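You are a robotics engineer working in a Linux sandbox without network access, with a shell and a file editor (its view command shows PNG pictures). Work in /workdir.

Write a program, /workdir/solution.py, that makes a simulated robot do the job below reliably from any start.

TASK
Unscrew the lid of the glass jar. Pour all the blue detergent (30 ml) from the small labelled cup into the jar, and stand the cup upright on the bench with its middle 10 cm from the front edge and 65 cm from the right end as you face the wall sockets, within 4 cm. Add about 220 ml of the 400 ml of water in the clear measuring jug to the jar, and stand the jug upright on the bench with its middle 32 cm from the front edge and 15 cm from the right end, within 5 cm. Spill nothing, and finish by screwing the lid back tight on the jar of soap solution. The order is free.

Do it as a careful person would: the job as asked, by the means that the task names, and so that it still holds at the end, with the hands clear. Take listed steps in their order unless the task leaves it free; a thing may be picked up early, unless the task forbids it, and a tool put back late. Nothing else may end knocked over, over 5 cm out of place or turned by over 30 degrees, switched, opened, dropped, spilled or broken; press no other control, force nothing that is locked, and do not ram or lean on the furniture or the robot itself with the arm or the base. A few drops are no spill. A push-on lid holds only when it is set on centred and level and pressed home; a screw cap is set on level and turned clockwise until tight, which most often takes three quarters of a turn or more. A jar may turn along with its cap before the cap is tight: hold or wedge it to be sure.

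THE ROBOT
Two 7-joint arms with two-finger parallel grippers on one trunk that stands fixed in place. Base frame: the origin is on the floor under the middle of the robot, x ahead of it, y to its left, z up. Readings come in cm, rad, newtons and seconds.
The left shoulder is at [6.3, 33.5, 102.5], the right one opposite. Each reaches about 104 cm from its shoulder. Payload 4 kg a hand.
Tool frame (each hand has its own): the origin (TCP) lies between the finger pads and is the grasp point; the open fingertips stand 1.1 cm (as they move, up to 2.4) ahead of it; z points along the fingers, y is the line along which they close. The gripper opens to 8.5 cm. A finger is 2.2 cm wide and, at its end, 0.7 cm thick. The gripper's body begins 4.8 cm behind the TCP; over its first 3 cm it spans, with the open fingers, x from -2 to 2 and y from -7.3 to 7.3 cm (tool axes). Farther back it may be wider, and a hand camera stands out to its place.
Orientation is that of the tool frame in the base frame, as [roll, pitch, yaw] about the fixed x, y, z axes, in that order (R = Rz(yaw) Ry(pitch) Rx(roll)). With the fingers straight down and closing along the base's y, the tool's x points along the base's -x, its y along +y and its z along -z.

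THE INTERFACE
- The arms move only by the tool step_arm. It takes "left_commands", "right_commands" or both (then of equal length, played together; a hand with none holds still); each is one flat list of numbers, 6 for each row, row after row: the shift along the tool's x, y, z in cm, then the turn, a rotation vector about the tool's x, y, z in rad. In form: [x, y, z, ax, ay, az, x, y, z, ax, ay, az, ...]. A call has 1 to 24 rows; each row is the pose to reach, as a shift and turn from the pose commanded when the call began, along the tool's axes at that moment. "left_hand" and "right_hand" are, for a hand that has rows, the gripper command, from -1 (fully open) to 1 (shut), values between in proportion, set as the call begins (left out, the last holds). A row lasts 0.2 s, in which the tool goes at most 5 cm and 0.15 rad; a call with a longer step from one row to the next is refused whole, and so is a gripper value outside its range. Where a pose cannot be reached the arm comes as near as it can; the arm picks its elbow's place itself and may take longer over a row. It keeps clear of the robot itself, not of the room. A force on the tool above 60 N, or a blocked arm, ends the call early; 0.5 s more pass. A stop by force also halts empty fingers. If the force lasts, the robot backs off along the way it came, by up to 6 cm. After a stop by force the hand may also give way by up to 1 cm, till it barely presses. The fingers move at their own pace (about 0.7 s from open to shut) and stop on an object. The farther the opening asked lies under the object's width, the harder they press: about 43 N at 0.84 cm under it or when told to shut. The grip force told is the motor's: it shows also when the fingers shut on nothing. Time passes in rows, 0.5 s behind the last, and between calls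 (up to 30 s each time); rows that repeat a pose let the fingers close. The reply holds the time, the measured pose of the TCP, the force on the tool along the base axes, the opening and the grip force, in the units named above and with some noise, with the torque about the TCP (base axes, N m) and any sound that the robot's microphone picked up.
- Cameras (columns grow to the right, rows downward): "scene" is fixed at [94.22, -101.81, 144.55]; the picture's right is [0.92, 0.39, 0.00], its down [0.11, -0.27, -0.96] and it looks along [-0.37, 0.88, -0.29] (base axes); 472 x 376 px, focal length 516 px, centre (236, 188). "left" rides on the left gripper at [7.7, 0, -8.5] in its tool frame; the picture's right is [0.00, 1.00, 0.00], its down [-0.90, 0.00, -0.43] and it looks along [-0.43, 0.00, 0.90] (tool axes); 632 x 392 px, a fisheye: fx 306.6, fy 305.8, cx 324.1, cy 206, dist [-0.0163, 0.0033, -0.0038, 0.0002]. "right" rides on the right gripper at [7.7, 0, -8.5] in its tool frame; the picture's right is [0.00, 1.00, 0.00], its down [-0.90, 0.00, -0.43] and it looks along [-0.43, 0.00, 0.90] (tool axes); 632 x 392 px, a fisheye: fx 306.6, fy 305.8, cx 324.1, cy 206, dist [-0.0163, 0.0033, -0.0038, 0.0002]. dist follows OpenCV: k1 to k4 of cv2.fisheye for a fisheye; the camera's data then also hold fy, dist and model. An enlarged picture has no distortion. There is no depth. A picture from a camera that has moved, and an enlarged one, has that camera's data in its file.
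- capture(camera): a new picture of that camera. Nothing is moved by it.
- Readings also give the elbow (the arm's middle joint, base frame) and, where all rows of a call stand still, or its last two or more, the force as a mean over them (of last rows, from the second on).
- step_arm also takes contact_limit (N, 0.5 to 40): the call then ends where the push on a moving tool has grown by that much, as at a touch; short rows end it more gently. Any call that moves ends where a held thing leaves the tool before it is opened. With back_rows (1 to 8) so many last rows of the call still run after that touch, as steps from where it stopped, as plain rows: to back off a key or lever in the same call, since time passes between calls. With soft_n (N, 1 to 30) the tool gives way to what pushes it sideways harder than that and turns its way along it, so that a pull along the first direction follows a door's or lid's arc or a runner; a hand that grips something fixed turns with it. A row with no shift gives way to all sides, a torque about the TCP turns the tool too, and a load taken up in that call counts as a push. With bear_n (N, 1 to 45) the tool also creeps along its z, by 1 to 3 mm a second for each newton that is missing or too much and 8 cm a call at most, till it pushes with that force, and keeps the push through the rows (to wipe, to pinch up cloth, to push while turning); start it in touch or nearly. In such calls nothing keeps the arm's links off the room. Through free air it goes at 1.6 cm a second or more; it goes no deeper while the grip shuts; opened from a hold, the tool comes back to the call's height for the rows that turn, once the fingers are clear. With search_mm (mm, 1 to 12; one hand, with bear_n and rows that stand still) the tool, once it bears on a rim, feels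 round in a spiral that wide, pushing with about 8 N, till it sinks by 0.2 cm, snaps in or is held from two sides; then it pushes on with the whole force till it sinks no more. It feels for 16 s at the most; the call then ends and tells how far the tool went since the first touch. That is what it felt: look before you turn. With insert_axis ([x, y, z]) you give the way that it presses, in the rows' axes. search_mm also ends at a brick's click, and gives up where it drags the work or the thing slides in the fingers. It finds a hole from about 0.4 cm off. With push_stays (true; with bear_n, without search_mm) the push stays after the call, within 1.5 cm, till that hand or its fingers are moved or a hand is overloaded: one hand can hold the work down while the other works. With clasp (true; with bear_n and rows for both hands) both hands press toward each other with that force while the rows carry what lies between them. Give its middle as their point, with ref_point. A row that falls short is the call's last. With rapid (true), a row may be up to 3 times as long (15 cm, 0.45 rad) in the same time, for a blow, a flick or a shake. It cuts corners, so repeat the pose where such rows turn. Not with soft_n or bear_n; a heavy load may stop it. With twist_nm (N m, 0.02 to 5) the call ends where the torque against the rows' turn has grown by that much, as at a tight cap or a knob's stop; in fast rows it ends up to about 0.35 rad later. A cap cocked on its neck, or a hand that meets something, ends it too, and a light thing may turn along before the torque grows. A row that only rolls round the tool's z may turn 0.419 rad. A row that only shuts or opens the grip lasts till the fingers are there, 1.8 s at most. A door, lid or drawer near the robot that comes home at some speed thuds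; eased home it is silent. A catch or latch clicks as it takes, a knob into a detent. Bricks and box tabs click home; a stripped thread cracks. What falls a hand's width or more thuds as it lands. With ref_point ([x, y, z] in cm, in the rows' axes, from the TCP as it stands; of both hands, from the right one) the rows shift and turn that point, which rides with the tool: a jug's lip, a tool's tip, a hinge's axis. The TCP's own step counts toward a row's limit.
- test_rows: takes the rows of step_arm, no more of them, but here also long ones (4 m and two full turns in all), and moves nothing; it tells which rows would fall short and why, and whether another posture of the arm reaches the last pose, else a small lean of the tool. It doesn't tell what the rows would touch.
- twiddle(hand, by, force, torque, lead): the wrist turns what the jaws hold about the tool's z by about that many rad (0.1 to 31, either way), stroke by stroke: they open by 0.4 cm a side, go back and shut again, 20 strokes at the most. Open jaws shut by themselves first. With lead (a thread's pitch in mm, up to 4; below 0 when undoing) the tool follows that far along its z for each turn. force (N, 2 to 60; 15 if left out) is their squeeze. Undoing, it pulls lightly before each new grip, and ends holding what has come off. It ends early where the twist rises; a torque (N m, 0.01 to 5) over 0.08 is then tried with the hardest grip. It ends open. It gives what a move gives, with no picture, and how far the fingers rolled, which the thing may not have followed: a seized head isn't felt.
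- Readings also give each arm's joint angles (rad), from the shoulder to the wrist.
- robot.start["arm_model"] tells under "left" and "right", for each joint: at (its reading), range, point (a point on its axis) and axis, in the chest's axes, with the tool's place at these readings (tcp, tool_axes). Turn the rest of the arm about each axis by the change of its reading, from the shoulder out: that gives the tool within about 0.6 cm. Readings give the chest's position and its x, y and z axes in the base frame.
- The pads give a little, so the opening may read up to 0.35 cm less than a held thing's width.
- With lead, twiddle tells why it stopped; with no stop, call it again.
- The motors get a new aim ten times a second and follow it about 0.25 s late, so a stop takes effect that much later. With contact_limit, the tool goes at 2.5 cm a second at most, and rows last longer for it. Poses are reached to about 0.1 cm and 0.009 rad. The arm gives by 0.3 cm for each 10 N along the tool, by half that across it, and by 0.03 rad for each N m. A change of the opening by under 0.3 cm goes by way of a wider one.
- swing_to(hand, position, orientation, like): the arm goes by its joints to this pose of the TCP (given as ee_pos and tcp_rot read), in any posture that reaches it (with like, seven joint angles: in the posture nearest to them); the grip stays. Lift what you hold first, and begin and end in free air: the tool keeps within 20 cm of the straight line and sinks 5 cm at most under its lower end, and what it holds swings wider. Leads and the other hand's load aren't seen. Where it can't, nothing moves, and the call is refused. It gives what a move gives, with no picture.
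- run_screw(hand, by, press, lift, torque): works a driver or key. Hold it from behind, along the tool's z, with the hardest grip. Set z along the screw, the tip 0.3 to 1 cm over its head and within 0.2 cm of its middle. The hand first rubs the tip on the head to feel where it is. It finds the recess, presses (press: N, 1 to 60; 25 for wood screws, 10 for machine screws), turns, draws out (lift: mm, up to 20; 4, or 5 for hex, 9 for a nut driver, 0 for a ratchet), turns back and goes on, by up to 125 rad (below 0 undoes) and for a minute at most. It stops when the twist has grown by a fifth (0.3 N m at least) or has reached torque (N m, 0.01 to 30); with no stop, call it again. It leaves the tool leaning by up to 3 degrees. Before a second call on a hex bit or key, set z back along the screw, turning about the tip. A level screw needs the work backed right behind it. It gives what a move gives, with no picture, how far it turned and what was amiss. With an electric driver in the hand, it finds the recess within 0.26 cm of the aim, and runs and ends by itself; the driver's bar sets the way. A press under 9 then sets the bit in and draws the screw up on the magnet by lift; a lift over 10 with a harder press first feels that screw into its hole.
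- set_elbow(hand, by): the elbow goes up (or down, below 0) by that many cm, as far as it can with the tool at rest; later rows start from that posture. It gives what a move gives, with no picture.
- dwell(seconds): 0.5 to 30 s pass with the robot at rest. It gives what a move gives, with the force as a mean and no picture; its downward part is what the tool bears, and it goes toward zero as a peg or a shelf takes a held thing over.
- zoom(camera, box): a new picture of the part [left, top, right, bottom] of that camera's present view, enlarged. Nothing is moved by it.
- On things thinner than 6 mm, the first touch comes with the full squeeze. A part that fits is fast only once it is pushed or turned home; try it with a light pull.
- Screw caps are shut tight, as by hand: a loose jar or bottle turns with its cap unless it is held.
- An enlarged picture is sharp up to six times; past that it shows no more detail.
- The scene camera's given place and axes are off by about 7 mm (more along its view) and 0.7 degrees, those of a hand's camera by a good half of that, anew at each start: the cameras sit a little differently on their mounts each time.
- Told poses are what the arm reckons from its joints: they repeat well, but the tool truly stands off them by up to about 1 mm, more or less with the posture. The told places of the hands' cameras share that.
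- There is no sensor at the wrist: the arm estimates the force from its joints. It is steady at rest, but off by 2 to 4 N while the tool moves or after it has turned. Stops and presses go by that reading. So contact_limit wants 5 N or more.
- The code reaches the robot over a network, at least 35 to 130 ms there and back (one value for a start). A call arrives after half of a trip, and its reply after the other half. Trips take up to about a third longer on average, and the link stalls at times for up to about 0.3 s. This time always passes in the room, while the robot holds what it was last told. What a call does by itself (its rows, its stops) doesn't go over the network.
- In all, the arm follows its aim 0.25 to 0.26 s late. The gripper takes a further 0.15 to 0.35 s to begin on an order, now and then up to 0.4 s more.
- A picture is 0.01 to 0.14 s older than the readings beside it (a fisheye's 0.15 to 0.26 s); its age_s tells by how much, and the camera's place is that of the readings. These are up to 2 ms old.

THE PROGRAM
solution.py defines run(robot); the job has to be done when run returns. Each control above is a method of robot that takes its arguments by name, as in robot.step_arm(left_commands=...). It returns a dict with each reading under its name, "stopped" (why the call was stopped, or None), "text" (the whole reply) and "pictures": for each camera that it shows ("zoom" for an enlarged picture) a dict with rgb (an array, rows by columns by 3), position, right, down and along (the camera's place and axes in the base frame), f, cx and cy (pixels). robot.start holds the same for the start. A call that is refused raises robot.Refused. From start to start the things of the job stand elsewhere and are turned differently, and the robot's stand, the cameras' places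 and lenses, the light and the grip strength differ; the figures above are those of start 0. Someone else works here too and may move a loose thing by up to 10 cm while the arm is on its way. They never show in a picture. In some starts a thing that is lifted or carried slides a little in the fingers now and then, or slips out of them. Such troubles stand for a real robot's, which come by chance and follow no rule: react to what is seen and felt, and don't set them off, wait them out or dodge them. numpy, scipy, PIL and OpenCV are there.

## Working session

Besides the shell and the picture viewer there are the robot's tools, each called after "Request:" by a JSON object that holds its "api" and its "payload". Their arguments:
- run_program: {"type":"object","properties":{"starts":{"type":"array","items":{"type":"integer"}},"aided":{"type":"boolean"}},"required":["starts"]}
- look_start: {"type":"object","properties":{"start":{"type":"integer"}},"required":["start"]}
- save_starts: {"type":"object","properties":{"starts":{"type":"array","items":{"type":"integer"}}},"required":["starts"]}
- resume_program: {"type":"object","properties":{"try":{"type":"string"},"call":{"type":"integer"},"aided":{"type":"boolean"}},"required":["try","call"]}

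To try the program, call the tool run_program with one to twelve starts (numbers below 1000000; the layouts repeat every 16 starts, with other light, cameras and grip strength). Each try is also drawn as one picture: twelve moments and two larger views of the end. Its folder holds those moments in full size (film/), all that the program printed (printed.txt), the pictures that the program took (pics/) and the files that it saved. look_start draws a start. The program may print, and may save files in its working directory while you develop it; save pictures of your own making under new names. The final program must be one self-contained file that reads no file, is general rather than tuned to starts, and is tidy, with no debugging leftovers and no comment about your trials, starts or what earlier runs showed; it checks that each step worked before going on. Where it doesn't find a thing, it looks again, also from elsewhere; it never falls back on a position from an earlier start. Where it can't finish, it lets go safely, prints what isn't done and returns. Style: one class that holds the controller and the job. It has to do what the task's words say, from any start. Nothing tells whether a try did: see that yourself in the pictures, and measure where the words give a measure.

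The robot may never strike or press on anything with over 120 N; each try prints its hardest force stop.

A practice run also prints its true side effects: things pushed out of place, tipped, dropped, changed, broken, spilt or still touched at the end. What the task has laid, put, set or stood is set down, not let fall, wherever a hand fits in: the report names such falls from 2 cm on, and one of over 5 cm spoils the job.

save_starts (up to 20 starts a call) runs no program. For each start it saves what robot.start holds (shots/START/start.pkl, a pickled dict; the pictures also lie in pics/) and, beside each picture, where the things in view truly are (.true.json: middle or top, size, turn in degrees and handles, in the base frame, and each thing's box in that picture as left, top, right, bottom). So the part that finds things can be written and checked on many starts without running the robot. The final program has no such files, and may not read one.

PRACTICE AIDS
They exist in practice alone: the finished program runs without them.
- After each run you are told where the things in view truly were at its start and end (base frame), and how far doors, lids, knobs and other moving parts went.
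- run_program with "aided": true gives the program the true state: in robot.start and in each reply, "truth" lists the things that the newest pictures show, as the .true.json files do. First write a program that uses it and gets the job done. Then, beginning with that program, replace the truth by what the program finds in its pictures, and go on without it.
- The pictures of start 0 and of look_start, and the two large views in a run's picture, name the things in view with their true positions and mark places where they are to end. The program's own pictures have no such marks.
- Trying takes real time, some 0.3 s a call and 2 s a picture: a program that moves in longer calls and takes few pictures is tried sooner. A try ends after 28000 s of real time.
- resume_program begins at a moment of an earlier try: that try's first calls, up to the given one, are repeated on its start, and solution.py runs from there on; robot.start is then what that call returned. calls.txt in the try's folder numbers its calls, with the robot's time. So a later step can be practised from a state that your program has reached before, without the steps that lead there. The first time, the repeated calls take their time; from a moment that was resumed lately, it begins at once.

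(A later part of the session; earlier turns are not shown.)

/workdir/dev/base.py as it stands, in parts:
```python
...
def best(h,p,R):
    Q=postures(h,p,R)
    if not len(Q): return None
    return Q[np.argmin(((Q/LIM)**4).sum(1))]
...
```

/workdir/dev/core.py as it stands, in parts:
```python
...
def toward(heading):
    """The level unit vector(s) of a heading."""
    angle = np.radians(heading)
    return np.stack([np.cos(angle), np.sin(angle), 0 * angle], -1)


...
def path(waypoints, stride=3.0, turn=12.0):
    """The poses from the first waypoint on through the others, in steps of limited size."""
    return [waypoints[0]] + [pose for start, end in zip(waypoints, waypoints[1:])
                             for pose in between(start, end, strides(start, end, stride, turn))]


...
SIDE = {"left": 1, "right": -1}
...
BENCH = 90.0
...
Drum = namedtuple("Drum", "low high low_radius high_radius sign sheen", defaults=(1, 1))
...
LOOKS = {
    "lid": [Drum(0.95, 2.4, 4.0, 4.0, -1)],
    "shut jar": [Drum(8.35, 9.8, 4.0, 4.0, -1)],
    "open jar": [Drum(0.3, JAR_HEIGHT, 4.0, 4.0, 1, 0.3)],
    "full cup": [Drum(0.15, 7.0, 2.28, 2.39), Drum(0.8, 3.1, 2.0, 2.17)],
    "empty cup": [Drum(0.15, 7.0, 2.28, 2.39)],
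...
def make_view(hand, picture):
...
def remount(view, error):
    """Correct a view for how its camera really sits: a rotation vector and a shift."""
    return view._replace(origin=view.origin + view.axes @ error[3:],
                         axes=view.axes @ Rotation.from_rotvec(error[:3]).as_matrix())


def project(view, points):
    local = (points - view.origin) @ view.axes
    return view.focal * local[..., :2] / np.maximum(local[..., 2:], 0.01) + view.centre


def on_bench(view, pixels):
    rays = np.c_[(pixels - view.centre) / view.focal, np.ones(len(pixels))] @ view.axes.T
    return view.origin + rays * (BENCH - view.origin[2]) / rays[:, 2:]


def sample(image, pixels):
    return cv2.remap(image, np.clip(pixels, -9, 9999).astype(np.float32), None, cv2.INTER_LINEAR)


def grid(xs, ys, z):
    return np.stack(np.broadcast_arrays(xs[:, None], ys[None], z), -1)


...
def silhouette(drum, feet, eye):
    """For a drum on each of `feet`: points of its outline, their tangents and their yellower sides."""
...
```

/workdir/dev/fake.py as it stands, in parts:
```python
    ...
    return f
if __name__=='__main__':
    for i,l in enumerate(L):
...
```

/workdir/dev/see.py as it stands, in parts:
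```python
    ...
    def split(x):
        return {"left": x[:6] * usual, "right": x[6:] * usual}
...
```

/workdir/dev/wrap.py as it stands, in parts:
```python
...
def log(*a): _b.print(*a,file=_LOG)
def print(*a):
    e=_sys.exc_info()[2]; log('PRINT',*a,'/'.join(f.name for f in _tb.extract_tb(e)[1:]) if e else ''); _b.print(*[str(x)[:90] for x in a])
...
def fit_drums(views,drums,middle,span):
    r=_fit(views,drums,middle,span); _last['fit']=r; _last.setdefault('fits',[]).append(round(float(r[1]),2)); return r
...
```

Request:
{"api": "run_program", "payload": {"starts": [119,120,127,128], "aided": true}}

```text
start 119: the program ran to its end; ended at 315 s after 261 calls; force stops 0; side effects: none; picture: runs/019_start119/film.png
truly, at the start (base frame, cm): coin jar middle [69.4, -3.2, 94.2], turned 100.0 degrees; detergent cup middle [66.2, 18.9, 93.5], turned -137.0 degrees; measuring jug middle [64.8, -18.1, 97.2], turned -88.0 degrees; lid middle [69.4, -3.2, 98.7], turned 100.0 degrees; spray bottle trigger middle [78.3, 19.5, 112.5], turned to -0.0 degrees (shut 0.0, open 20.0)
truly, at the end (base frame, cm): coin jar middle [69.4, -3.2, 94.2], turned 100.0 degrees; detergent cup middle [66.2, 18.9, 93.5], turned -137.0 degrees; measuring jug middle [63.7, -17.8, 97.2], turned -79.0 degrees; spray bottle trigger middle [78.3, 19.5, 112.5], turned to -0.0 degrees (shut 0.0, open 20.0); sponge middle [67.1, 50.0, 91.6]; test stand run key middle [81.7, 38.1, 94.3], slid to -0.0 (shut 0.0, open 0.3); test stand speed knob middle [81.2, 31.5, 93.9], turned to 0.0 degrees (shut 0.0, open 270.0); spray bottle middle [82.0, 19.5, 103.5], turned 0.0 degrees; kitchen scale tare button middle [63.4, 65.5, 91.9], slid to -0.0 (shut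 0.0, open 0.2); lid middle [69.4, -3.2, 98.7], turned 100.0 degrees
truly, parts that move: spray bottle trigger turns from 0 (shut) to 20 (open) degrees: -0 at the start, -0 to -0 on the way, -0 at the end; test stand speed knob turns from 0 (shut) to 270 (open) degrees: 0 at the start, 0 to 0 on the way, 0 at the end; test stand run key slides from 0 (shut) to 3 (open) mm: -0 at the start, -0 to -0 on the way, -0 at the end; bath start key slides from 0 (shut) to 3 (open) mm: -0 at the start, -0 to -0 on the way, -0 at the end; test flywheel turns from 0 (shut) to 360 (open) degrees: -0 at the start, -0 to -0 on the way, -0 at the end; right side bench drawer slides from 0 (shut) to 415 (open) mm: 0 at the start, 0 to 0 on the way, 0 at the end; kitchen scale tare button slides from 0 (shut) to 2 (open) mm: -0 at the start, -0 to -0 on the way, -0 at the end
Setback: the handle does not sit in the right hand as it should
Setback: the jug does not stay in its place
Setback: the jug does not stay in its place
Setback: the jug does not stay in its place
Not done: opening the jar, pouring the detergent, standing the cup in its place, pouring the water,

start 120: the program ran to its end; ended at 82 s after 109 calls; force stops 0; side effects: none; picture: runs/019_start120/film.png
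truly, at the start (base frame, cm): coin jar middle [61.5, 0.0, 94.2], turned -123.0 degrees; detergent cup middle [59.5, 16.9, 93.5], turned -99.0 degrees; measuring jug middle [58.9, -20.1, 97.2], turned 31.0 degrees; lid middle [61.5, 0.0, 98.7], turned -123.0 degrees; spray bottle trigger middle [73.3, 19.5, 112.5], turned to -0.0 degrees (shut 0.0, open 20.0)
truly, at the end (base frame, cm): coin jar middle [61.5, 0.0, 94.2], turned -123.0 degrees; detergent cup middle [59.5, 16.9, 93.5], turned -99.0 degrees; measuring jug middle [60.3, -26.3, 97.2], turned -32.0 degrees; spray bottle trigger middle [73.3, 19.5, 112.5], turned to -0.0 degrees (shut 0.0, open 20.0); lid middle [61.5, 0.0, 98.7], turned -123.0 degrees; bath start key middle [78.2, -2.5, 94.6], slid to -0.0 (shut 0.0, open 0.3); sponge middle [62.1, 50.0, 91.6]; test stand speed knob middle [76.2, 31.5, 93.9], turned to 0.0 degrees (shut 0.0, open 270.0); spray bottle middle [77.0, 19.5, 103.5], turned 0.0 degrees; board eraser middle [101.0, -30.0, 91.4], turned -10.0 degrees; bath lid middle [85.0, 3.0, 105.0], turned -90.0 degrees; marker pen middle [101.0, -19.0, 90.9], turned -20.0 degrees; ultrasonic bath middle [85.0, 3.0, 96.8], turned -90.0 degrees; kitchen scale tare button middle [58.4, 65.5, 91.9], slid to -0.0 (shut 0.0, open 0.2); motor test stand middle [85.0, 39.0, 94.2], turned -90.0 degrees; right side bench drawer middle [69.4, 4.1, 77.8], slid to 0.0 (shut 0.0, open 41.5)
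truly, parts that move: spray bottle trigger turns from 0 (shut) to 20 (open) degrees: -0 at the start, -0 to -0 on the way, -0 at the end; test stand speed knob turns from 0 (shut) to 270 (open) degrees: 0 at the start, 0 to 0 on the way, 0 at the end; bath start key slides from 0 (shut) to 3 (open) mm: -0 at the start, -0 to -0 on the way, -0 at the end; test stand run key slides from 0 (shut) to 3 (open) mm: -0 at the start, -0 to -0 on the way, -0 at the end; test flywheel turns from 0 (shut) to 360 (open) degrees: -0 at the start, -0 to -0 on the way, -0 at the end; right side bench drawer slides from 0 (shut) to 415 (open) mm: 0 at the start, 0 to 0 on the way, 0 at the end; kitchen scale tare button slides from 0 (shut) to 2 (open) mm: -0 at the start, -0 to -0 on the way, -0 at the end
Setback: the right hand did not arrive: out of reach
Setback: the right hand did not arrive: out of reach
Setback: the right hand finds no free way
Setback: the right hand finds no free way
Setback: the right hand finds no free way
Setback: the right hand finds no free way
Setback: the right hand finds no free way
Setback: the right hand finds no free way
Not done: opening the jar, pouring the detergent, standing the cup in its place, pouring the water,

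start 127: the program ran to its end; ended at 408 s after 266 calls; force stops 0; side effects: none; picture: runs/019_start127/film.png
truly, at the start (base frame, cm): coin jar middle [67.0, -5.5, 94.2], turned 50.0 degrees; detergent cup middle [67.8, 18.0, 93.5], turned 150.0 degrees; measuring jug middle [63.9, -26.8, 97.2], turned -173.0 degrees; lid middle [67.0, -5.5, 98.7], turned 50.0 degrees; spray bottle trigger middle [78.3, 19.5, 112.5], turned to -0.0 degrees (shut 0.0, open 20.0)
truly, at the end (base frame, cm): coin jar middle [66.9, -5.4, 94.2], turned 58.0 degrees; detergent cup middle [64.0, 27.6, 93.5], turned 140.0 degrees; measuring jug middle [86.2, -23.9, 97.2], turned -81.0 degrees; spray bottle trigger middle [78.3, 19.5, 112.5], turned to -0.0 degrees (shut 0.0, open 20.0); sponge middle [67.1, 50.0, 91.6]; test stand run key middle [81.7, 38.1, 94.3], slid to -0.0 (shut 0.0, open 0.3); test stand speed knob middle [81.2, 31.5, 93.9], turned to 0.0 degrees (shut 0.0, open 270.0); spray bottle middle [82.0, 19.5, 103.5], turned 0.0 degrees; lid middle [66.9, -5.4, 98.7], turned 92.0 degrees; kitchen scale tare button middle [63.4, 65.5, 91.9], slid to -0.0 (shut 0.0, open 0.2); test flywheel middle [90.0, 39.0, 100.0], turned to -0.0 degrees (shut 0.0, open 360.0)
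truly, parts that move: spray bottle trigger turns from 0 (shut) to 20 (open) degrees: -0 at the start, -0 to -0 on the way, -0 at the end; test stand speed knob turns from 0 (shut) to 270 (open) degrees: 0 at the start, 0 to 0 on the way, 0 at the end; test stand run key slides from 0 (shut) to 3 (open) mm: -0 at the start, -0 to -0 on the way, -0 at the end; test flywheel turns from 0 (shut) to 360 (open) degrees: -0 at the start, -0 to -0 on the way, -0 at the end; bath start key slides from 0 (shut) to 3 (open) mm: -0 at the start, -0 to -0 on the way, -0 at the end; right side bench drawer slides from 0 (shut) to 415 (open) mm: 0 at the start, 0 to 0 on the way, 0 at the end; kitchen scale tare button slides from 0 (shut) to 2 (open) mm: -0 at the start, -0 to -0 on the way, -0 at the end
Done, with 220 ml of water in the jar.

start 128: the program ran to its end; ended at 789 s after 588 calls; force stops 0; side effects: none; picture: runs/019_start128/film.png
truly, at the start (base frame, cm): coin jar middle [58.1, -1.2, 94.2], turned -48.0 degrees; detergent cup middle [58.0, 19.7, 93.5], turned -85.0 degrees; measuring jug middle [51.7, -18.7, 97.2], turned -166.0 degrees; lid middle [58.1, -1.2, 98.7], turned -48.0 degrees; spray bottle trigger middle [68.3, 24.5, 112.5], turned to -0.0 degrees (shut 0.0, open 20.0); spray bottle middle [72.0, 24.5, 103.5], turned 0.0 degrees
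truly, at the end (base frame, cm): coin jar middle [58.1, -1.2, 94.2], turned -48.0 degrees; detergent cup middle [55.0, 32.2, 93.5], turned -82.0 degrees; measuring jug middle [53.3, -20.7, 97.2], turned -41.0 degrees; spray bottle trigger middle [68.3, 24.5, 112.5], turned to -0.0 degrees (shut 0.0, open 20.0); spray bottle middle [72.0, 24.5, 103.5], turned 0.0 degrees; test stand speed knob middle [71.2, 36.5, 93.9], turned to 0.0 degrees (shut 0.0, open 270.0); sponge middle [57.1, 55.0, 91.6]; motor test stand middle [80.0, 44.0, 94.2], turned -90.0 degrees; lid middle [64.0, -12.3, 91.3], turned 2.0 degrees; bath lid middle [80.0, 8.0, 105.0], turned -90.0 degrees
truly, parts that move: spray bottle trigger turns from 0 (shut) to 20 (open) degrees: -0 at the start, -0 to -0 on the way, -0 at the end; test stand speed knob turns from 0 (shut) to 270 (open) degrees: 0 at the start, 0 to 0 on the way, 0 at the end; bath start key slides from 0 (shut) to 3 (open) mm: -0 at the start, -0 to -0 on the way, -0 at the end; test stand run key slides from 0 (shut) to 3 (open) mm: -0 at the start, -0 to -0 on the way, -0 at the end; test flywheel turns from 0 (shut) to 360 (open) degrees: -0 at the start, -0 to -0 on the way, -0 at the end; right side bench drawer slides from 0 (shut) to 415 (open) mm: 0 at the start, 0 to 0 on the way, 0 at the end; kitchen scale tare button slides from 0 (shut) to 2 (open) mm: -0 at the start, -0 to -0 on the way, -0 at the end
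Setback: the jug does not stay in its place
Setback: the jug does not stay in its place
Setback: the jug does not stay in its place
Setback: the jug does not stay in its place
Not done: pouring the water, standing the jug in its place, shutting the jar, the last check
```

```bash
cd /workdir && cut -c1-230 runs/019_start127/log.txt; echo; cut -c1-230 runs/019_start119/log.txt | head -30; echo;  cut -c1-260 runs/019_start120/log.txt | head -24; echo; cut -c1-230 runs/019_start128/log.txt | head -64
```

```text
0 STEP survey t 0.0 real 0
20   find cup left [67.86 17.94] [ 0.06 -0.06] [0.79] 
26   find jug right [ 65.28 -26.4 ] [-0.01  0.23] [0.61] (array([-173.  ,    0.59]), -173.0)
30   find jar right [66.84 -5.32] [-0.16  0.18] [0.81] 
30 STEP open_jar t 39.5 real 81
38   there jug right [-0.08  0.2 ] 0.5
40    inhand jug [7.37 0.14 5.98] tilt 0 w 2.21 open_jar/arrange_jug/close_on/set_opening
40   grip handle 2.21 36.4 [ 0.67  0.64  1.06  1.28 -0.55  1.52  0.45]
48   find jug right [ 60.89 -27.01] [-0.24  0.31] [0.64] (array([-65.5 ,   0.56]), -66.0)
56   there jar left [ 0.25 -0.07] 0.85
59   NOT THERE jar left [ 0.51 -0.15] 0.71
67   find jar left [66.97 -5.59] [-0.03 -0.09] [0.83] 
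71    SWING open_jar/hold_jar/reach_for/rest
76   there jar left [ 0.24 -0.04] 0.85
79   there jar left [ 0.46 -0.16] 0.74
81    inhand jar [-0.61 -0.06  0.03] tilt 0 w 7.92 open_jar/hold_jar/close_on/set_opening
81    inhand lid [ 3.82 -0.08 -0.74] tilt 0 w 7.92 open_jar/hold_jar/close_on/set_opening
81   grip jar 7.92 36.4 [ 0.46  0.92 -0.38  1.91 -0.42 -1.19  0.43]
86   find jar right [63.39 -7.23] [-0.11  0.17] [0.8] 
93   there jar right [-0.02  0.2 ] 0.84
95    inhand lid [ 0.28 -0.01  1.19] tilt 0 w 8.0 open_jar/close_on/set_opening
95   grip lid 8.0 36.7 [ 0.74  0.96  1.09  0.74 -0.83  1.74 -1.13]
96    heard pop open_jar
96    SLID lid [ 0.02 -0.04  1.24] tilt 0 w 7.84 open_jar
105 STEP pour_detergent t 159.6 real 294
111   find jar right [63.3  -7.18] [-0.1   0.12] [0.61] 
119   there cup left [ 0.09 -0.11] 0.74
122   there cup left [ 0.15 -0.15] 0.69
124    inhand cup [-0.78 -0.11  0.22] tilt 0 w 4.67 pour_detergent/take_cup/close_on/set_opening
124   grip cup 4.67 37.3 [ 0.09  0.8   0.28  2.06  0.88 -1.25 -0.38]
129   there jar right [0.03 0.21] 0.55
136   there jar right [-0.11  0.11] 0.91
136 STEP stand_cup t 209.9 real 409
149   find cup left [64.17 27.57] [ 0.17 -0.03] [0.79] 
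149 STEP pour_water t 234.1 real 458
155   find jar left [63.43 -7.43] [ 0.03 -0.13] [0.91] 
162   find jug right [ 60.9  -26.96] [-0.23  0.36] [0.65] (array([-65.  ,   0.49]), -66.0)
171   there jug right [-0.1   0.45] 0.37
174   there jug right [-0.08  0.47] 0.35
178    inhand jug [-5.67  6.11  0.27] tilt 0 w 1.04 pour_water/take_jug/close_on/set_opening
178   grip jug 1.04 36.0 [ 1.94 -1.11  2.04  2.3   0.73 -0.81 -0.98]
183   there jar left [ 0.06 -0.06] 0.93
186 STEP stand_jug t 280.1 real 545
195    SWING stand_jug/stand/find/aim_camera/rest
200   find jug right [ 85.83 -22.17] [-0.15  0.35] [0.51] (array([-82.5 ,   0.47]), -81.0)
200 STEP shut_jar t 317.4 real 612
209   there jar left [ 0.   -0.06] 0.92
212   there jar left [ 0.14 -0.08] 0.94
214    inhand jar [-0.56 -0.03  0.1 ] tilt 0 w 7.81 shut_jar/hold_jar/close_on/set_opening
214   grip jar 7.81 36.6 [ 1.29  0.98  0.73  1.99 -0.39 -0.86 -0.44]
218   find jar right [63.36 -7.18] [-0.04  0.22] [0.61] 
222   find lid right [ 69.85 -16.73] [-0.15  0.17] [0.79] 
229   there lid right [0.02 0.18] 0.73
231    inhand lid [0.2  0.03 1.2 ] tilt 0 w 7.95 shut_jar/close_on/set_opening
231   grip lid 7.95 37.1 [ 0.28  0.96  0.11  0.71 -0.09  1.48 -1.26]
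238    press {'bear_n': 5, 'twist_nm': 0.8} [63.31, -7.17, 100.11] [3.133, 0.007, -0.693] [0.0, 0.0, -2.7] [0.03, 0.12, -0.03]  [98.3, 101.0]
239    heard snap shut_jar
239    press {'bear_n': 18} [63.26, -7.15, 99.89] [-3.138, -0.004, -0.695] [-5.5, -2.1, 17.3] [-0.28, 0.32, -0.04]  [97.6, 100.3]
240    STOP stopped in row 7 (right hand): the torque grew by the amount asked; the commanded pose is now the measured one shut_jar
240    press {'bear_n': 12, 'twist_nm': 0.6} [63.31, -7.14, 99.87] [-3.141, -0.007, -0.829] [0.4, 0.2, 0.2] [-0.15, 0.04, 0.11] stopped in row 7 (right hand): the torque grew by the amount asked; th [97.4, 100.0]
241    inhand lid [ 3.87 -0.1  -0.68] tilt 0 w 7.81 shut_jar/let_go/set_opening
247 STEP last_check t 384.3 real 767
254   find cup left [64.16 27.66] [0.16 0.06] [0.79] 
260   find jug right [ 85.84 -22.18] [-0.14  0.34] [0.51] (array([-82.5,   0.5]), -81.0)
264   find jar right [66.76 -5.22] [-0.14  0.18] [0.84] 
PRINT Done, with 220 ml of water in the jar. 
END 408.3 814 [ 54.  -37.5  90. ] True

0 STEP survey t 0.0 real 0
20   find cup left [66.13 18.97] [-0.07  0.07] [0.75] 
26   find jug right [ 64.55 -16.73] [-0.2  -0.03] [0.55] (array([-88.5 ,   0.62]), -88.0)
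30   find jar right [69.17 -3.27] [-0.23 -0.07] [0.86] 
30 STEP open_jar t 39.9 real 84
38   there jug right [-0.37  0.08] 0.37
40    inhand jug [ 7.36 -3.95  4.44] tilt 13 w 2.52 open_jar/arrange_jug/close_on/set_opening
40   grip handle 2.52 29.9 [ 0.58  0.4   0.66  1.61 -0.46  0.73  1.85]
PRINT Setback: the handle does not sit in the right hand as it should open_jar/arrange_jug/close_on/close_on/check_grip
41    MOVED jug [63.2, -18.1, 98.0] -65.0 -> [63.7, -17.8, 97.2] -79.0 0 free_hands/let_go/set_opening L [52.99, 35.99, 120.94] R [64.71, -25.57, 103.19]
48   find cup left [66.16 18.98] [-0.04  0.08] [0.76] 
55   find jug right [ 63.2 -16.4] [-0.23  0.03] [0.58] (array([-79. ,   0.6]), -79.0)
59   find jar right [69.14 -3.3 ] [-0.26 -0.1 ] [0.86] 
67   NOT THERE jug right [-0.2  -0.18] 0.18
73   find jug right [ 63.21 -16.43] [-0.22 -0.  ] [0.55] (array([-80.  ,   0.53]), -79.0)
81   NOT THERE jug right [-0.25 -0.17] 0.17
87   find jug right [ 63.24 -16.4 ] [-0.19  0.03] [0.55] (array([-80.  ,   0.55]), -79.0)
95   NOT THERE jug right [-0.16 -0.16] 0.18
101   find jug right [ 63.23 -16.43] [-0.2 -0. ] [0.56] (array([-80.  ,   0.51]), -79.0)
109   NOT THERE jug right [-0.23 -0.17] 0.18
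115   find jug right [ 63.22 -16.44] [-0.21 -0.01] [0.54] (array([-80.  ,   0.52]), -79.0)
PRINT Setback: the jug does not stay in its place open_jar/arrange_jug/reach_for
121   find cup left [66.15 18.95] [-0.05  0.05] [0.75] 
127   find jug right [ 63.23 -16.45] [-0.2  -0.02] [0.56] (array([-80.  ,   0.52]), -79.0)
131   find jar right [69.15 -3.31] [-0.25 -0.11] [0.86] 
139   NOT THERE jug right [-0.21 -0.17] 0.17
145   find jug right [ 63.22 -16.44] [-0.21 -0.01] [0.55] (array([-80.  ,   0.52]), -79.0)
153   NOT THERE jug right [-0.16 -0.2 ] 0.18
159   find jug right [ 63.21 -16.45] [-0.22 -0.02] [0.55] (array([-80.  ,   0.52]), -79.0)
167   NOT THERE jug right [-0.19 -0.17] 0.18

0 STEP survey t 0.0 real 0
20   find cup left [59.55 16.7 ] [ 0.05 -0.2 ] [0.76] 
26   find jug right [ 57.79 -21.04] [ 0.09 -0.22] [0.68] (array([31.5 ,  0.69]), 31.0)
30   find jar right [61.63 -0.08] [ 0.13 -0.08] [0.84] 
30 STEP open_jar t 38.9 real 87
38   there jug right [ 0.14 -0.23] 0.4
40    inhand jug [8.56 0.48 3.91] tilt 1 w 2.24 open_jar/arrange_jug/close_on/set_opening
40   grip handle 2.24 25.3 [ 0.84  0.82  1.33  1.19 -0.94  1.45 -2.3 ]
PRINT Setback: the right hand did not arrive: out of reach open_jar/arrange_jug/move
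PRINT Setback: the right hand did not arrive: out of reach let_go/move
47   find cup left [59.54 16.75] [ 0.04 -0.15] [0.75] 
50    SHORT right hand would fall short: row 2, 3 (row 2: joint 6, 7 at its end (1 is at the shoulder); short by 10.8 cm and 2.286 rad; another posture of the arm reaches t look_round/find/aim_camera/travel/arm_follows
51    SHORT right hand would fall short: row 1, 2, 3 (row 1: joint 6, 7 at its end (1 is at the shoulder); short by 3.9 cm and 0.0 rad; another posture of the arm reaches t look_round/find/aim_camera/travel/arm_follows
52    SHORT right hand would fall short: row 2, 3 (row 2: joint 6, 7 at its end (1 is at the shoulder); short by 10.0 cm and 2.391 rad; another posture of the arm reaches t look_round/find/aim_camera/travel/arm_follows
53    SHORT right hand would fall short: row 1, 2, 3 (row 1: joint 6, 7 at its end (1 is at the shoulder); short by 9.8 cm and 0.0 rad; another posture of the arm reaches t look_round/find/aim_camera/travel/arm_follows
54    SHORT right hand would fall short: row 2, 3 (row 2: joint 6, 7 at its end (1 is at the shoulder); short by 21.4 cm and 2.443 rad; another posture of the arm reaches t look_round/find/aim_camera/travel/arm_follows
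55    SHORT right hand would fall short: row 2, 3 (row 2: joint 6, 7 at its end (1 is at the shoulder); short by 8.6 cm and 2.199 rad; another posture of the arm reaches th look_round/find/aim_camera/travel/arm_follows
56    SHORT right hand would fall short: row 2, 3 (row 2: joint 6, 7 at its end (1 is at the shoulder); short by 13.7 cm and 2.304 rad; another posture of the arm reaches t look_round/find/aim_camera/travel/arm_follows
57    SHORT right hand would fall short: row 1, 2, 3 (row 1: joint 6, 7 at its end (1 is at the shoulder); short by 3.9 cm and 0.0 rad; another posture of the arm reaches t look_round/find/aim_camera/travel/arm_follows
57   find jug right [ 57.79 -21.04] [-1.32  4.52] [] (array([31.5 ,  0.69]), -32.0)
PRINT Setback: the right hand finds no free way look_round/find/find/aim_camera/travel
58    SHORT right hand would fall short: row 2, 3 (row 2: joint 6, 7 at its end (1 is at the shoulder); short by 21.8 cm and 2.635 rad; another posture of the arm reaches t free_hands/rest/travel/arm_follows
59    SHORT right hand would fall short: row 2, 3 (row 2: joint 6, 7 at its end (1 is at the shoulder); short by 13.2 cm and 2.478 rad; another posture of the arm reaches t free_hands/rest/travel/arm_follows
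60    SHORT right hand would fall short: row 2, 3 (row 2: joint 6, 7 at its end (1 is at the shoulder); short by 9.7 cm and 2.583 rad; another posture of the arm reaches th free_hands/rest/travel/arm_follows

0 STEP survey t 0.0 real 0
20   find cup left [58.04 19.63] [ 0.04 -0.07] [0.73] 
26   find jug right [ 53.08 -18.21] [0.02 0.15] [0.63] (array([-166.5 ,    0.62]), -166.0)
30   find jar right [58.02 -1.19] [-0.08  0.01] [0.79] 
30 STEP open_jar t 39.4 real 87
38   there jug right [0.01 0.1 ] 0.5
40    inhand jug [7.4  0.06 6.  ] tilt 0 w 2.2 open_jar/arrange_jug/close_on/set_opening
40   grip handle 2.2 38.5 [ 0.91  0.3   0.79  1.63 -0.22  1.31  0.16]
49   find jug right [ 52.17 -19.66] [-0.07  0.12] [0.64] (array([-41.5 ,   0.61]), -41.0)
57   there jar left [ 0.29 -0.08] 0.85
60   there jar left [ 0.45 -0.1 ] 0.77
62    inhand jar [-0.6   0.    0.16] tilt 0 w 7.97 open_jar/hold_jar/close_on/set_opening
62    inhand lid [ 3.83 -0.   -0.62] tilt 0 w 7.97 open_jar/hold_jar/close_on/set_opening
62   grip jar 7.97 38.4 [ 0.49  0.94 -0.6   2.13 -0.69 -1.58  0.47]
66   find jar right [58.07 -1.14] [-0.03  0.06] [0.79] 
73   there jar right [-0.04  0.09] 0.83
75    heard pop open_jar/close_on/set_opening
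75    inhand lid [-0.    0.    1.13] tilt 0 w 8.0 open_jar/close_on/set_opening
75   grip lid 8.0 37.9 [ 0.76  0.81  0.56  0.86 -0.39  1.56 -1.22]
85 STEP pour_detergent t 125.7 real 250
91   find jar right [58.12 -1.09] [0.02 0.11] [0.53] 
99   there cup left [ 0.05 -0.12] 0.72
102   there cup left [ 0.11 -0.14] 0.68
104    inhand cup [-0.77 -0.01  0.18] tilt 0 w 4.68 pour_detergent/take_cup/close_on/set_opening
104   grip cup 4.68 38.8 [ 0.04  0.79  0.46  2.23  1.18 -1.52 -0.29]
107    SLID cup [-1.82 -0.01  0.53] tilt 1 w 4.68 pour_detergent/bring_to_jar/travel
109   there jar right [0.07 0.16] 0.57
116   there jar right [-0.09  0.02] 0.89
116 STEP stand_cup t 178.0 real 373
129   find cup left [55.11 32.14] [ 0.11 -0.06] [0.82] 
129 STEP pour_water t 202.5 real 423
135   find jar left [58.21 -1.28] [ 0.11 -0.08] [0.89] 
142   find jug right [ 52.18 -19.63] [-0.06  0.15] [0.64] (array([-41.5 ,   0.57]), -41.0)
151   there jug right [0.01 0.24] 0.31
154   NOT THERE jug right [0.15 0.86] 0.17
163   find jug right [ 52.21 -19.66] [-0.03  0.12] [0.64] (array([-41.  ,   0.61]), -41.0)
172   there jug right [0.02 0.21] 0.31
175   NOT THERE jug right [-0.    0.29] 0.23
184   find jug right [ 52.18 -19.63] [-0.06  0.15] [0.64] (array([-41.5 ,   0.59]), -41.0)
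193   there jug right [-0.05  0.2 ] 0.31
196   NOT THERE jug right [0.37 1.02] 0.18
205   find jug right [ 52.19 -19.64] [-0.05  0.14] [0.64] (array([-41. ,   0.6]), -41.0)
214   there jug right [-0.02  0.19] 0.31
217   NOT THERE jug right [-0.    0.27] 0.24
226   find jug right [ 52.2  -19.65] [-0.04  0.13] [0.64] (array([-41.  ,   0.61]), -41.0)
PRINT Setback: the jug does not stay in its place pour_water/take_jug/reach_for
235   find cup left [55.14 32.13] [ 0.14 -0.07] [0.82] 
241   find jug right [ 52.17 -19.62] [-0.07  0.16] [0.64] (array([-41.5 ,   0.58]), -41.0)
245   find jar right [58.06 -1.19] [-0.04  0.01] [0.86] 
249   find lid right [ 63.93 -12.26] [-0.07  0.04] [0.78] 
255   find jar left [58.21 -1.28] [ 0.11 -0.08] [0.89] 
261   find jug right [ 52.18 -19.65] [-0.06  0.13] [0.64] (array([-41. ,   0.6]), -41.0)
270   there jug right [0.01 0.24] 0.31
273   NOT THERE jug right [-0.01  0.28] 0.25
282   find jug right [ 52.19 -19.64] [-0.05  0.14] [0.64] (array([-41.  ,   0.59]), -41.0)
291   there jug right [0.04 0.21] 0.31
294   NOT THERE jug right [0.3  0.95] 0.18
303   find jug right [ 52.2  -19.63] [-0.04  0.15] [0.64] (array([-41. ,   0.6]), -41.0)
312   there jug right [-0.05  0.22] 0.32
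315   NOT THERE jug right [0.43 1.12] 0.18
324   find jug right [ 52.17 -19.62] [-0.07  0.16] [0.64] (array([-41. ,   0.6]), -41.0)
333   there jug right [0.02 0.21] 0.31
336   NOT THERE jug right [-0.    0.27] 0.24
345   find jug right [ 52.18 -19.63] [-0.06  0.15] [0.64] (array([-41.5 ,   0.59]), -41.0)
```

```bash
cd /workdir/dev && cat > lib.py <<'E'
import pickle,sys,glob
exec(open('/workdir/dev/core.py').read())
np.set_printoptions(precision=2,suppress=True,linewidth=200)
def load(run):
    m,sh=pickle.load(open(glob.glob(f'/workdir/runs/{run}/shots.pkl')[0],'rb'))
    return {n:dict(where=w,hand=c,pic=p,T=T,view=remount(make_view(c,p),m.get(c,np.zeros(6)))) for n,w,c,p,T in sh}
def truefoot(T,n):
    t=T[n]; c=np.array(t['centre'],float)-(1.4*toward(t['yaw']) if n=='jug' else 0); c[2]=t['foot_top_z'][0]; return c
def draw(s,drums=None,at=None):
    im=np.array(s['pic']['rgb'],np.uint8).copy()
    for d in drums or []:
        p,_,y=silhouette(d,np.array([at],float),s['view'].origin)
        for q in project(s['view'],p[0][y[0].any(-1)]): cv2.circle(im,tuple(np.clip(q,-9999,9999).round().astype(int).tolist()),1,(255,0,0),-1)
    return im
def mont(ims,fn,cols,h=330):
    ims=[cv2.resize(i,(h,h),interpolation=cv2.INTER_AREA) for i in ims]
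    while len(ims)%cols: ims.append(ims[0]*0)
    cv2.imwrite(fn,np.vstack([np.hstack(ims[i:i+cols]) for i in range(0,len(ims),cols)])[...,::-1])
E
python3 - <<'E'
exec(open('lib.py').read())
ims=[]
for r,ns in (('019_start119',(38,67)),('019_start128',(38,151,154)),('019_start127',(174,))):
    S=load(r)
    for n in ns: s=S[n]; ims.append(draw(s,LOOKS['full jug'],truefoot(s['T'],'jug'))); print(s['pic']['rgb'].shape)
for n in (56,59): s=S[n]; ims.append(draw(s,LOOKS['shut jar'],truefoot(s['T'],'jar')))
mont(ims,'/tmp/m.png',4,380)
s=pickle.load(open('/workdir/shots/0/start.pkl','rb'))
for h in('left','right'): print([ (j['range']) for j in s['arm_model'][h]['joints']] if 'joints' in s['arm_model'][h] else s['arm_model'][h])
E
```

```text
(632, 632, 3)
(632, 632, 3)
(632, 632, 3)
(632, 632, 3)
(632, 632, 3)
(632, 632, 3)
{'at': [0.5702, -0.01833, 0.08168, 1.4008, 0.00175, 1.75859, 2.65273], 'range': [[-3.05433, 3.05433], [-2.19911, 2.19911], [-3.05433, 3.05433], [0.03491, 2.53073], [-3.05433, 3.05433], [-2.04204, 2.04204], [-3.05433, 3.05433]], 'point': [[6.0, 33.0, -12.84], [6.29, 33.45, 0.0], [6.31, 34.2, 21.03], [5.69, 33.84, 42.07], [23.47, 23.67, 45.97], [32.65, 18.78, 47.95], [32.65, 18.76, 31.21]], 'axis': [[0.0, 0.0, -1.0], [0.5399, 0.8418, 0.0], [-0.0154, 0.0099, 0.9998], [0.4693, 0.883, -0.0015], [0.8676, -0.4608, 0.1871], [0.4691, 0.8832, 0.0001], [0.0005, -0.0001, -1.0]], 'slides': [False, False, False, False, False, False, False], 'tcp': [32.66, 18.76, 17.0], 'tool_axes': [[-1.0, -0.0006, -0.0005], [-0.0006, 1.0, -0.0001], [0.0005, -0.0001, -1.0]]}
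{'at': [0.55763, 0.07261, -0.00663, 1.30725, 0.00087, 1.764, 2.57872], 'range': [[-3.05433, 3.05433], [-2.19911, 2.19911], [-3.05433, 3.05433], [0.03491, 2.53073], [-3.05433, 3.05433], [-2.04204, 2.04204], [-3.05433, 3.05433]], 'point': [[6.0, -33.0, -12.84], [6.28, -33.46, 0.0], [7.92, -33.19, 20.98], [8.87, -31.85, 41.97], [25.82, -20.36, 45.92], [34.6, -14.79, 47.93], [34.56, -14.8, 31.19]], 'axis': [[0.0, 0.0, 1.0], [-0.5291, 0.8485, 0.0], [-0.0615, -0.0383, -0.9974], [-0.5348, 0.845, 0.0005], [-0.8297, -0.525, -0.1899], [-0.5346, 0.8451, -0.0004], [0.0016, 0.0014, 1.0]], 'slides': [False, False, False, False, False, False, False], 'tcp': [34.54, -14.82, 16.98], 'tool_axes': [[-1.0, -0.0012, 0.0016], [-0.0012, 1.0, -0.0014], [-0.0016, -0.0014, -1.0]]}
```

View /tmp/m.png

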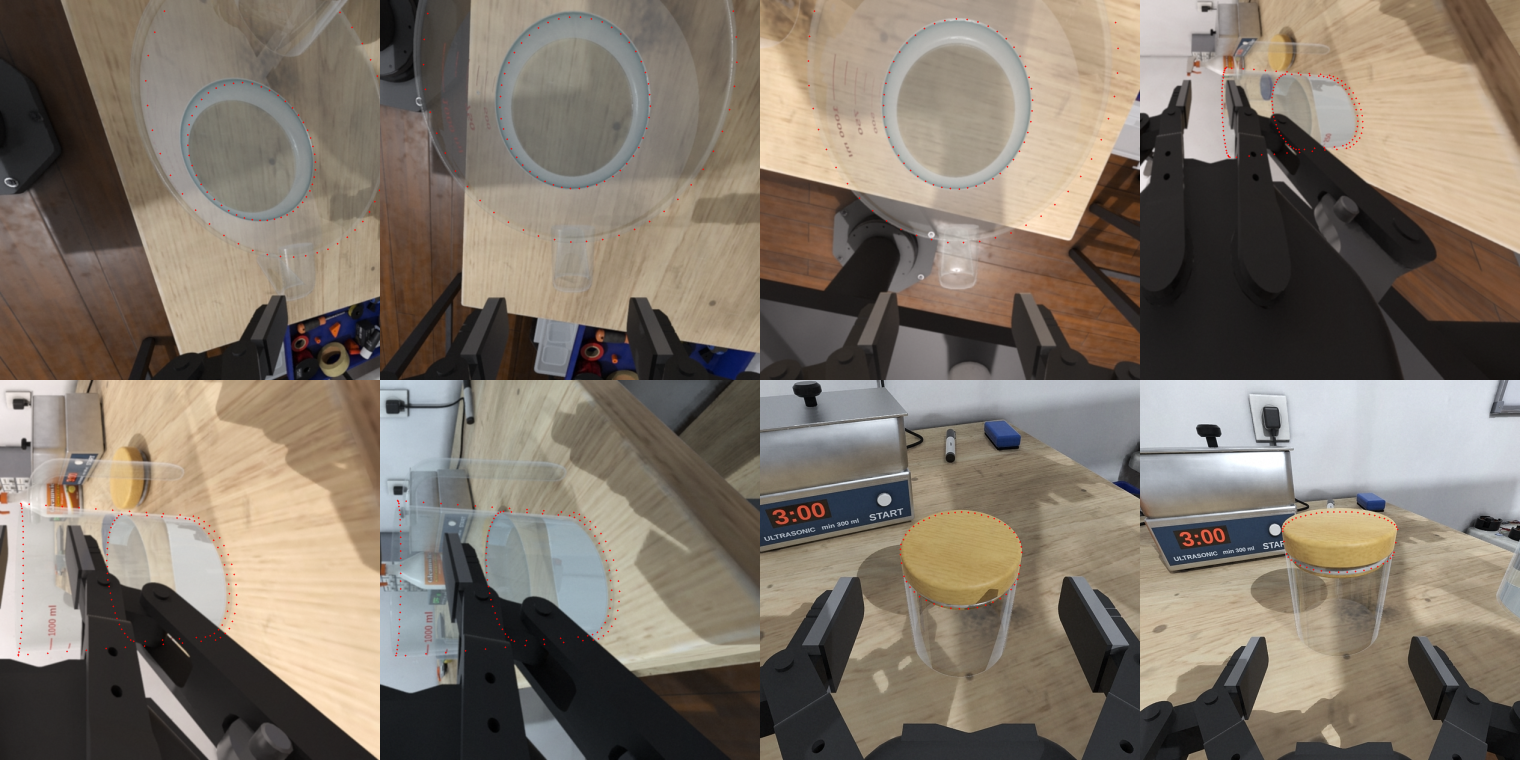

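```bash
cd /workdir/dev && cat > c1.py <<'E'
exec(open('lib.py').read())
import re
def obs(run):
    S=load(run); out=[]
    for l in open(f'/workdir/runs/{run}/log.txt'):
        m=re.match(r'(\d+)\s+(find|there|NOT THERE) (\w+) (\w+)',l)
        if m and int(m[1]) in S: out.append((int(m[1]),m[2],m[3],S[int(m[1])]))
    return S,out
if __name__=='__main__':
  from scipy.optimize import minimize
  # lid band geometry from all shut-jar views, each with a free xy per (run,hand)
  data=[]
  for run,last in (('019_start127',94),('019_start128',74),('019_start119',60),('019_start120',31)):
    S,O=obs(run)
    for h in SIDE: 
        v=[s for n,k,name,s in O if name=='jar' and n<last and s['hand']==h]
        if v: data.append(v)
  for low,high,r in itertools.product((8.35,8.6,8.75),(9.8,9.9),(4.0,)):
    print(low,high,r,end=' ')
    for g in data:
        for s in g:
            t=truefoot(s['T'],'jar'); p,sc=fit_drums([s['view']],[Drum(low,high,r,r,-1)],t,1); print(f'{(p-t)[0]:.2f},{(p-t)[1]:.2f}/{sc:.2f}'.replace('0.','.'),end=' ')
        print('|',end=' ')
    print()
E
python3 c1.py
```

```text
8.35 9.8 4.0 .25,-.07/.85 .51,-.15/.71 -.03,-.09/.83 .23,-.05/.85 .47,-.15/.74 | -.15,.17/.81 -.11,.17/.80 -.01,.21/.84 | .29,-.07/.85 .45,-.11/.77 | -.09,.01/.79 -.03,.05/.79 -.03,.09/.83 | -.23,-.07/.86 -.25,-.09/.86 | .13,-.09/.84 | 
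8.35 9.9 4.0 .23,-.07/.83 .49,-.13/.80 -.07,-.07/.81 .21,-.05/.83 .41,-.13/.79 | -.19,.17/.77 -.13,.15/.76 .01,.17/.78 | .25,-.07/.81 .39,-.09/.80 | -.11,-.01/.75 -.05,.05/.75 .01,.07/.77 | -.27,-.09/.85 -.27,-.11/.84 | .11,-.11/.81 | 
8.6 9.8 4.0 .13,-.01/.84 .09,.03/.67 -.07,-.07/.84 .11,.01/.84 .07,.03/.68 | -.19,.15/.83 -.17,.15/.82 -.01,.19/.86 | .13,-.05/.86 .03,-.01/.69 | -.13,-.01/.81 -.07,.03/.81 -.01,.07/.84 | -.29,-.11/.86 -.31,-.11/.86 | .07,-.11/.85 | 
8.6 9.9 4.0 .09,-.01/.85 .15,.01/.73 -.11,-.05/.83 .07,.01/.85 .11,.01/.75 | -.23,.15/.80 -.19,.13/.79 .01,.15/.81 | .11,-.05/.85 .03,-.01/.76 | -.15,-.03/.78 -.09,.01/.78 .01,.05/.80 | -.31,-.11/.86 -.33,-.13/.85 | .05,-.13/.83 | 
8.75 9.8 4.0 .05,.01/.80 -.13,.11/.64 -.09,-.05/.84 .05,.03/.80 -.15,.09/.64 | -.23,.15/.84 -.19,.13/.83 .01,.17/.86 | .05,-.05/.84 -.19,.03/.61 | -.15,-.03/.82 -.09,.01/.82 -.01,.07/.85 | -.31,-.11/.86 -.33,-.13/.85 | .05,-.13/.85 | 
8.75 9.9 4.0 .01,.03/.84 -.13,.13/.68 -.13,-.03/.83 -.01,.05/.84 -.13,.11/.70 | -.25,.13/.81 -.23,.11/.81 .03,.13/.83 | .03,-.03/.85 -.05,.03/.70 | -.17,-.05/.80 -.13,-.01/.80 .01,.03/.81 | -.35,-.13/.86 -.37,-.15/.85 | .01,-.15/.84 | 
```

```bash
cd /workdir/dev && cat > c2.py <<'E'
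exec(open('c1.py').read().split("if __name__")[0])
import os
LOOKS['shut jar']=[Drum(8.6,9.9,4,4,-1)]; LOOKS['lid']=[Drum(1.2,2.5,4,4,-1)]
def pairs_of(views):
    step = 0.07
    bench = grid(np.arange(40, 100, step), np.arange(-50, 50, step), BENCH)
    sift, marks, pairs = cv2.SIFT_create(2500, contrastThreshold=0.008), [], []
    for view in views:
        flat = sample(view.grey, project(view, bench))
        spots, looks = sift.detectAndCompute(flat, cv2.erode(np.uint8(flat > 0), np.ones((15, 15))))
        marks.append(([bench[0, 0] + step * np.array([*spot.pt[::-1], 0]) for spot in spots], looks))
    for i, j in itertools.combinations(range(len(views)), 2):
        (here, these), (there, those) = marks[i], marks[j]
        matches = cv2.BFMatcher().knnMatch(these, those, k=2) if min(len(here), len(there)) > 8 else []
        same = [(here[best.queryIdx], there[best.trainIdx]) for best, second in matches if best.distance < 0.75 * second.distance]
        same = np.array([pair for pair in same if np.linalg.norm(pair[0] - pair[1]) < 3.5])
        if len(same) > 8: pairs.append((i, j, project(views[i], same[:, 0]), project(views[j], same[:, 1])))
    return pairs
def solve(views,pairs,sp=0,sr=0,w=0.03):
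    n=len(views)
    def errors(x): return dict(zip(SIDE,x[:12].reshape(2,6)*np.repeat([0.005,0.35],3)))
    def gaps(x):
        own=x[12:].reshape(n,6)*np.repeat([sr,sp],3) if sp else np.zeros((n,6))
        seen=[remount(v,errors(x)[v.hand]+o) for v,o in zip(views,own)]
        return np.concatenate([w*x]+[(on_bench(seen[i],a)-on_bench(seen[j],b))[:,:2].ravel() for i,j,a,b in pairs])
    r=least_squares(gaps,np.zeros(12+(6*n if sp else 0)),loss='soft_l1',f_scale=0.05); r=least_squares(gaps,r.x,loss='cauchy',f_scale=0.05)
    return errors(r.x),np.median(abs(r.fun))
def prep(run):
    S,O=obs(run); views=[make_view(s['hand'],s['pic']) for n,s in S.items() if n<=16]
    fn=f'/tmp/pairs_{run}.pkl'
    if not os.path.exists(fn): pickle.dump(pairs_of(views),open(fn,'wb'))
    seen=set(); use=[]
    for n,k,name,s in O:
        if name=='jar' and s['T']['lid']['centre'][2]<98: continue
        if name=='jug' and k!='find' or n>230: continue
        key=(k,name,s['hand'],round(s['view'].origin[2]/4))
        if key not in seen: seen.add(key); use.append((k,name,s))
    return views,pickle.load(open(fn,'rb')),use
def evalu(m,use):
    E=[]
    for k,name,s in use:
        t=truefoot(s['T'],name); v=remount(make_view(s['hand'],s['pic']),m[s['hand']])
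        E.append((fit_drums([v],LOOKS[{'jar':'shut jar','cup':'full cup','jug':'full jug','lid':'lid'}[name]],t,0.9)[0]-t)[:2])
    return np.array(E)
if __name__=='__main__':
  for run in ('019_start127','019_start128','019_start119','019_start120'):
    views,pairs,use=prep(run); print(run,[(i,j,len(a)) for i,j,a,b in pairs])
    for tag,pp,kw in (('base',pairs,{}),('own hand',[p for p in pairs if p[0]%2==p[1]%2],{}),('nuis',pairs,dict(sp=0.05,sr=0.001)),('nuis w.1',pairs,dict(sp=0.05,sr=0.001,w=0.1))):
        m,res=solve(views,pp,**kw); E=evalu(m,use); d=np.linalg.norm(E,axis=1)
        print(f'  {tag:9s} res {res:.3f} rms {np.sqrt((d**2).mean()):.2f} max {d.max():.2f}',m['left']*np.repeat([100,1],3),m['right']*np.repeat([100,1],3))
E
time python3 c2.py
```

```text
019_start127 [(0, 1, 15), (0, 2, 291), (0, 4, 286), (0, 6, 313), (0, 7, 32), (1, 3, 99), (1, 4, 15), (1, 5, 84), (1, 6, 27), (1, 7, 130), (2, 4, 425), (2, 6, 125), (2, 7, 24), (3, 5, 104), (3, 6, 14), (3, 7, 49), (4, 5, 31), (4, 6, 188), (4, 7, 33), (5, 6, 30), (5, 7, 76), (6, 7, 57)]
  base      res 0.029 rms 0.17 max 0.27 [ 0.04 -0.48  0.31 -0.38 -0.38 -0.88] [ 0.06  0.2   0.23 -0.17 -0.05  0.01]
  own hand  res 0.022 rms 0.14 max 0.21 [ 0.08 -0.47  0.26 -0.38 -0.36 -0.91] [-0.11 -0.22 -0.48  0.03 -0.11 -0.09]
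  nuis      res 0.000 rms 2.08 max 2.08 [-0.    0.   -0.   -0.15 -2.22 41.73] [-0.    0.    0.    0.15 -2.02 41.65]
  nuis w.1  res 0.000 rms 2.08 max 2.08 [-0.    0.   -0.   28.86 -8.29 41.97] [ 0.   -0.   -0.    0.71  3.12 41.85]
019_start128 [(0, 1, 39), (0, 2, 662), (0, 4, 431), (0, 5, 19), (0, 6, 434), (0, 7, 43), (1, 3, 85), (1, 4, 13), (1, 5, 133), (1, 6, 96), (1, 7, 203), (2, 4, 496), (2, 6, 181), (2, 7, 14), (3, 4, 17), (3, 5, 134), (3, 6, 38), (3, 7, 82), (4, 5, 57), (4, 6, 273), (4, 7, 24), (5, 6, 81), (5, 7, 160), (6, 7, 167)]
  base      res 0.030 rms 0.12 max 0.17 [-0.52  0.55 -0.26 -0.06 -0.26  0.63] [-0.27 -0.67 -0.01 -0.17  0.23 -0.49]
  own hand  res 0.019 rms 0.11 max 0.17 [-0.19  0.59 -0.34 -0.06 -0.13  0.58] [-0.38 -0.67 -0.74 -0.17  0.2  -0.42]
  nuis      res 0.000 rms 1.98 max 2.08 [-0.    0.   -0.   -0.15 -2.18 41.79] [-0.    0.    0.    0.15 -2.1  41.68]
  nuis w.1  res 0.013 rms 0.14 max 0.28 [-0.23  0.64 -0.32 -0.11 -0.13  0.84] [-0.4  -0.64 -0.21 -0.17  0.16 -0.54]
019_start119 [(0, 1, 53), (0, 2, 478), (0, 4, 454), (0, 5, 13), (0, 6, 555), (0, 7, 88), (1, 3, 173), (1, 4, 64), (1, 5, 200), (1, 6, 87), (1, 7, 201), (2, 4, 622), (2, 6, 263), (2, 7, 49), (3, 4, 14), (3, 5, 214), (3, 7, 110), (4, 5, 40), (4, 6, 385), (4, 7, 104), (5, 6, 34), (5, 7, 135), (6, 7, 222)]
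  base      res 0.030 rms 0.23 max 0.33 [-0.09 -0.51 -0.49 -0.09 -0.05 -0.27] [ 0.19  0.08  0.55 -0.06  0.27 -0.38]
  own hand  res 0.018 rms 0.19 max 0.29 [-0.15 -0.6  -0.57 -0.05 -0.08 -0.23] [-0.18 -0.07 -0.04  0.05  0.11  0.03]
  nuis      res 0.000 rms 2.08 max 2.08 [-0.    0.   -0.   -0.15 -2.27 41.94] [-0.    0.    0.    0.16 -2.09 41.52]
  nuis w.1  res 0.000 rms 2.08 max 2.08 [-0.    0.   -0.   -0.01 -2.28 41.53] [-0.    0.    0.    0.01 -2.09 41.49]
019_start120 [(0, 1, 22), (0, 2, 360), (0, 4, 274), (0, 5, 15), (0, 6, 334), (0, 7, 35), (1, 3, 155), (1, 4, 15), (1, 5, 179), (1, 6, 61), (1, 7, 205), (2, 4, 292), (2, 6, 141), (2, 7, 20), (3, 4, 12), (3, 5, 172), (3, 6, 38), (3, 7, 105), (4, 5, 32), (4, 6, 181), (4, 7, 35), (5, 6, 51), (5, 7, 164), (6, 7, 120)]
  base      res 0.030 rms 0.20 max 0.25 [-0.25  0.33 -0.09 -0.01  0.04 -0.07] [-0.05 -0.24 -0.22  0.19  0.13  0.59]
  own hand  res 0.026 rms 0.19 max 0.24 [-0.09  0.47 -0.11 -0.06  0.1  -0.11] [-0.13 -0.16 -0.29  0.16  0.1   0.65]
  nuis      res 0.000 rms 2.08 max 2.08 [-0.    0.   -0.   -0.15 -2.1  41.61] [-0.    0.    0.    0.15 -2.18 41.56]
  nuis w.1  res 0.016 rms 0.14 max 0.20 [ 0.06  0.49 -0.03 -0.1   0.16  0.09] [-0.07 -0.27 -0.06  0.14  0.09  0.57]
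real	1m1.618s
user	1m49.689s
sys	0m1.604s
```

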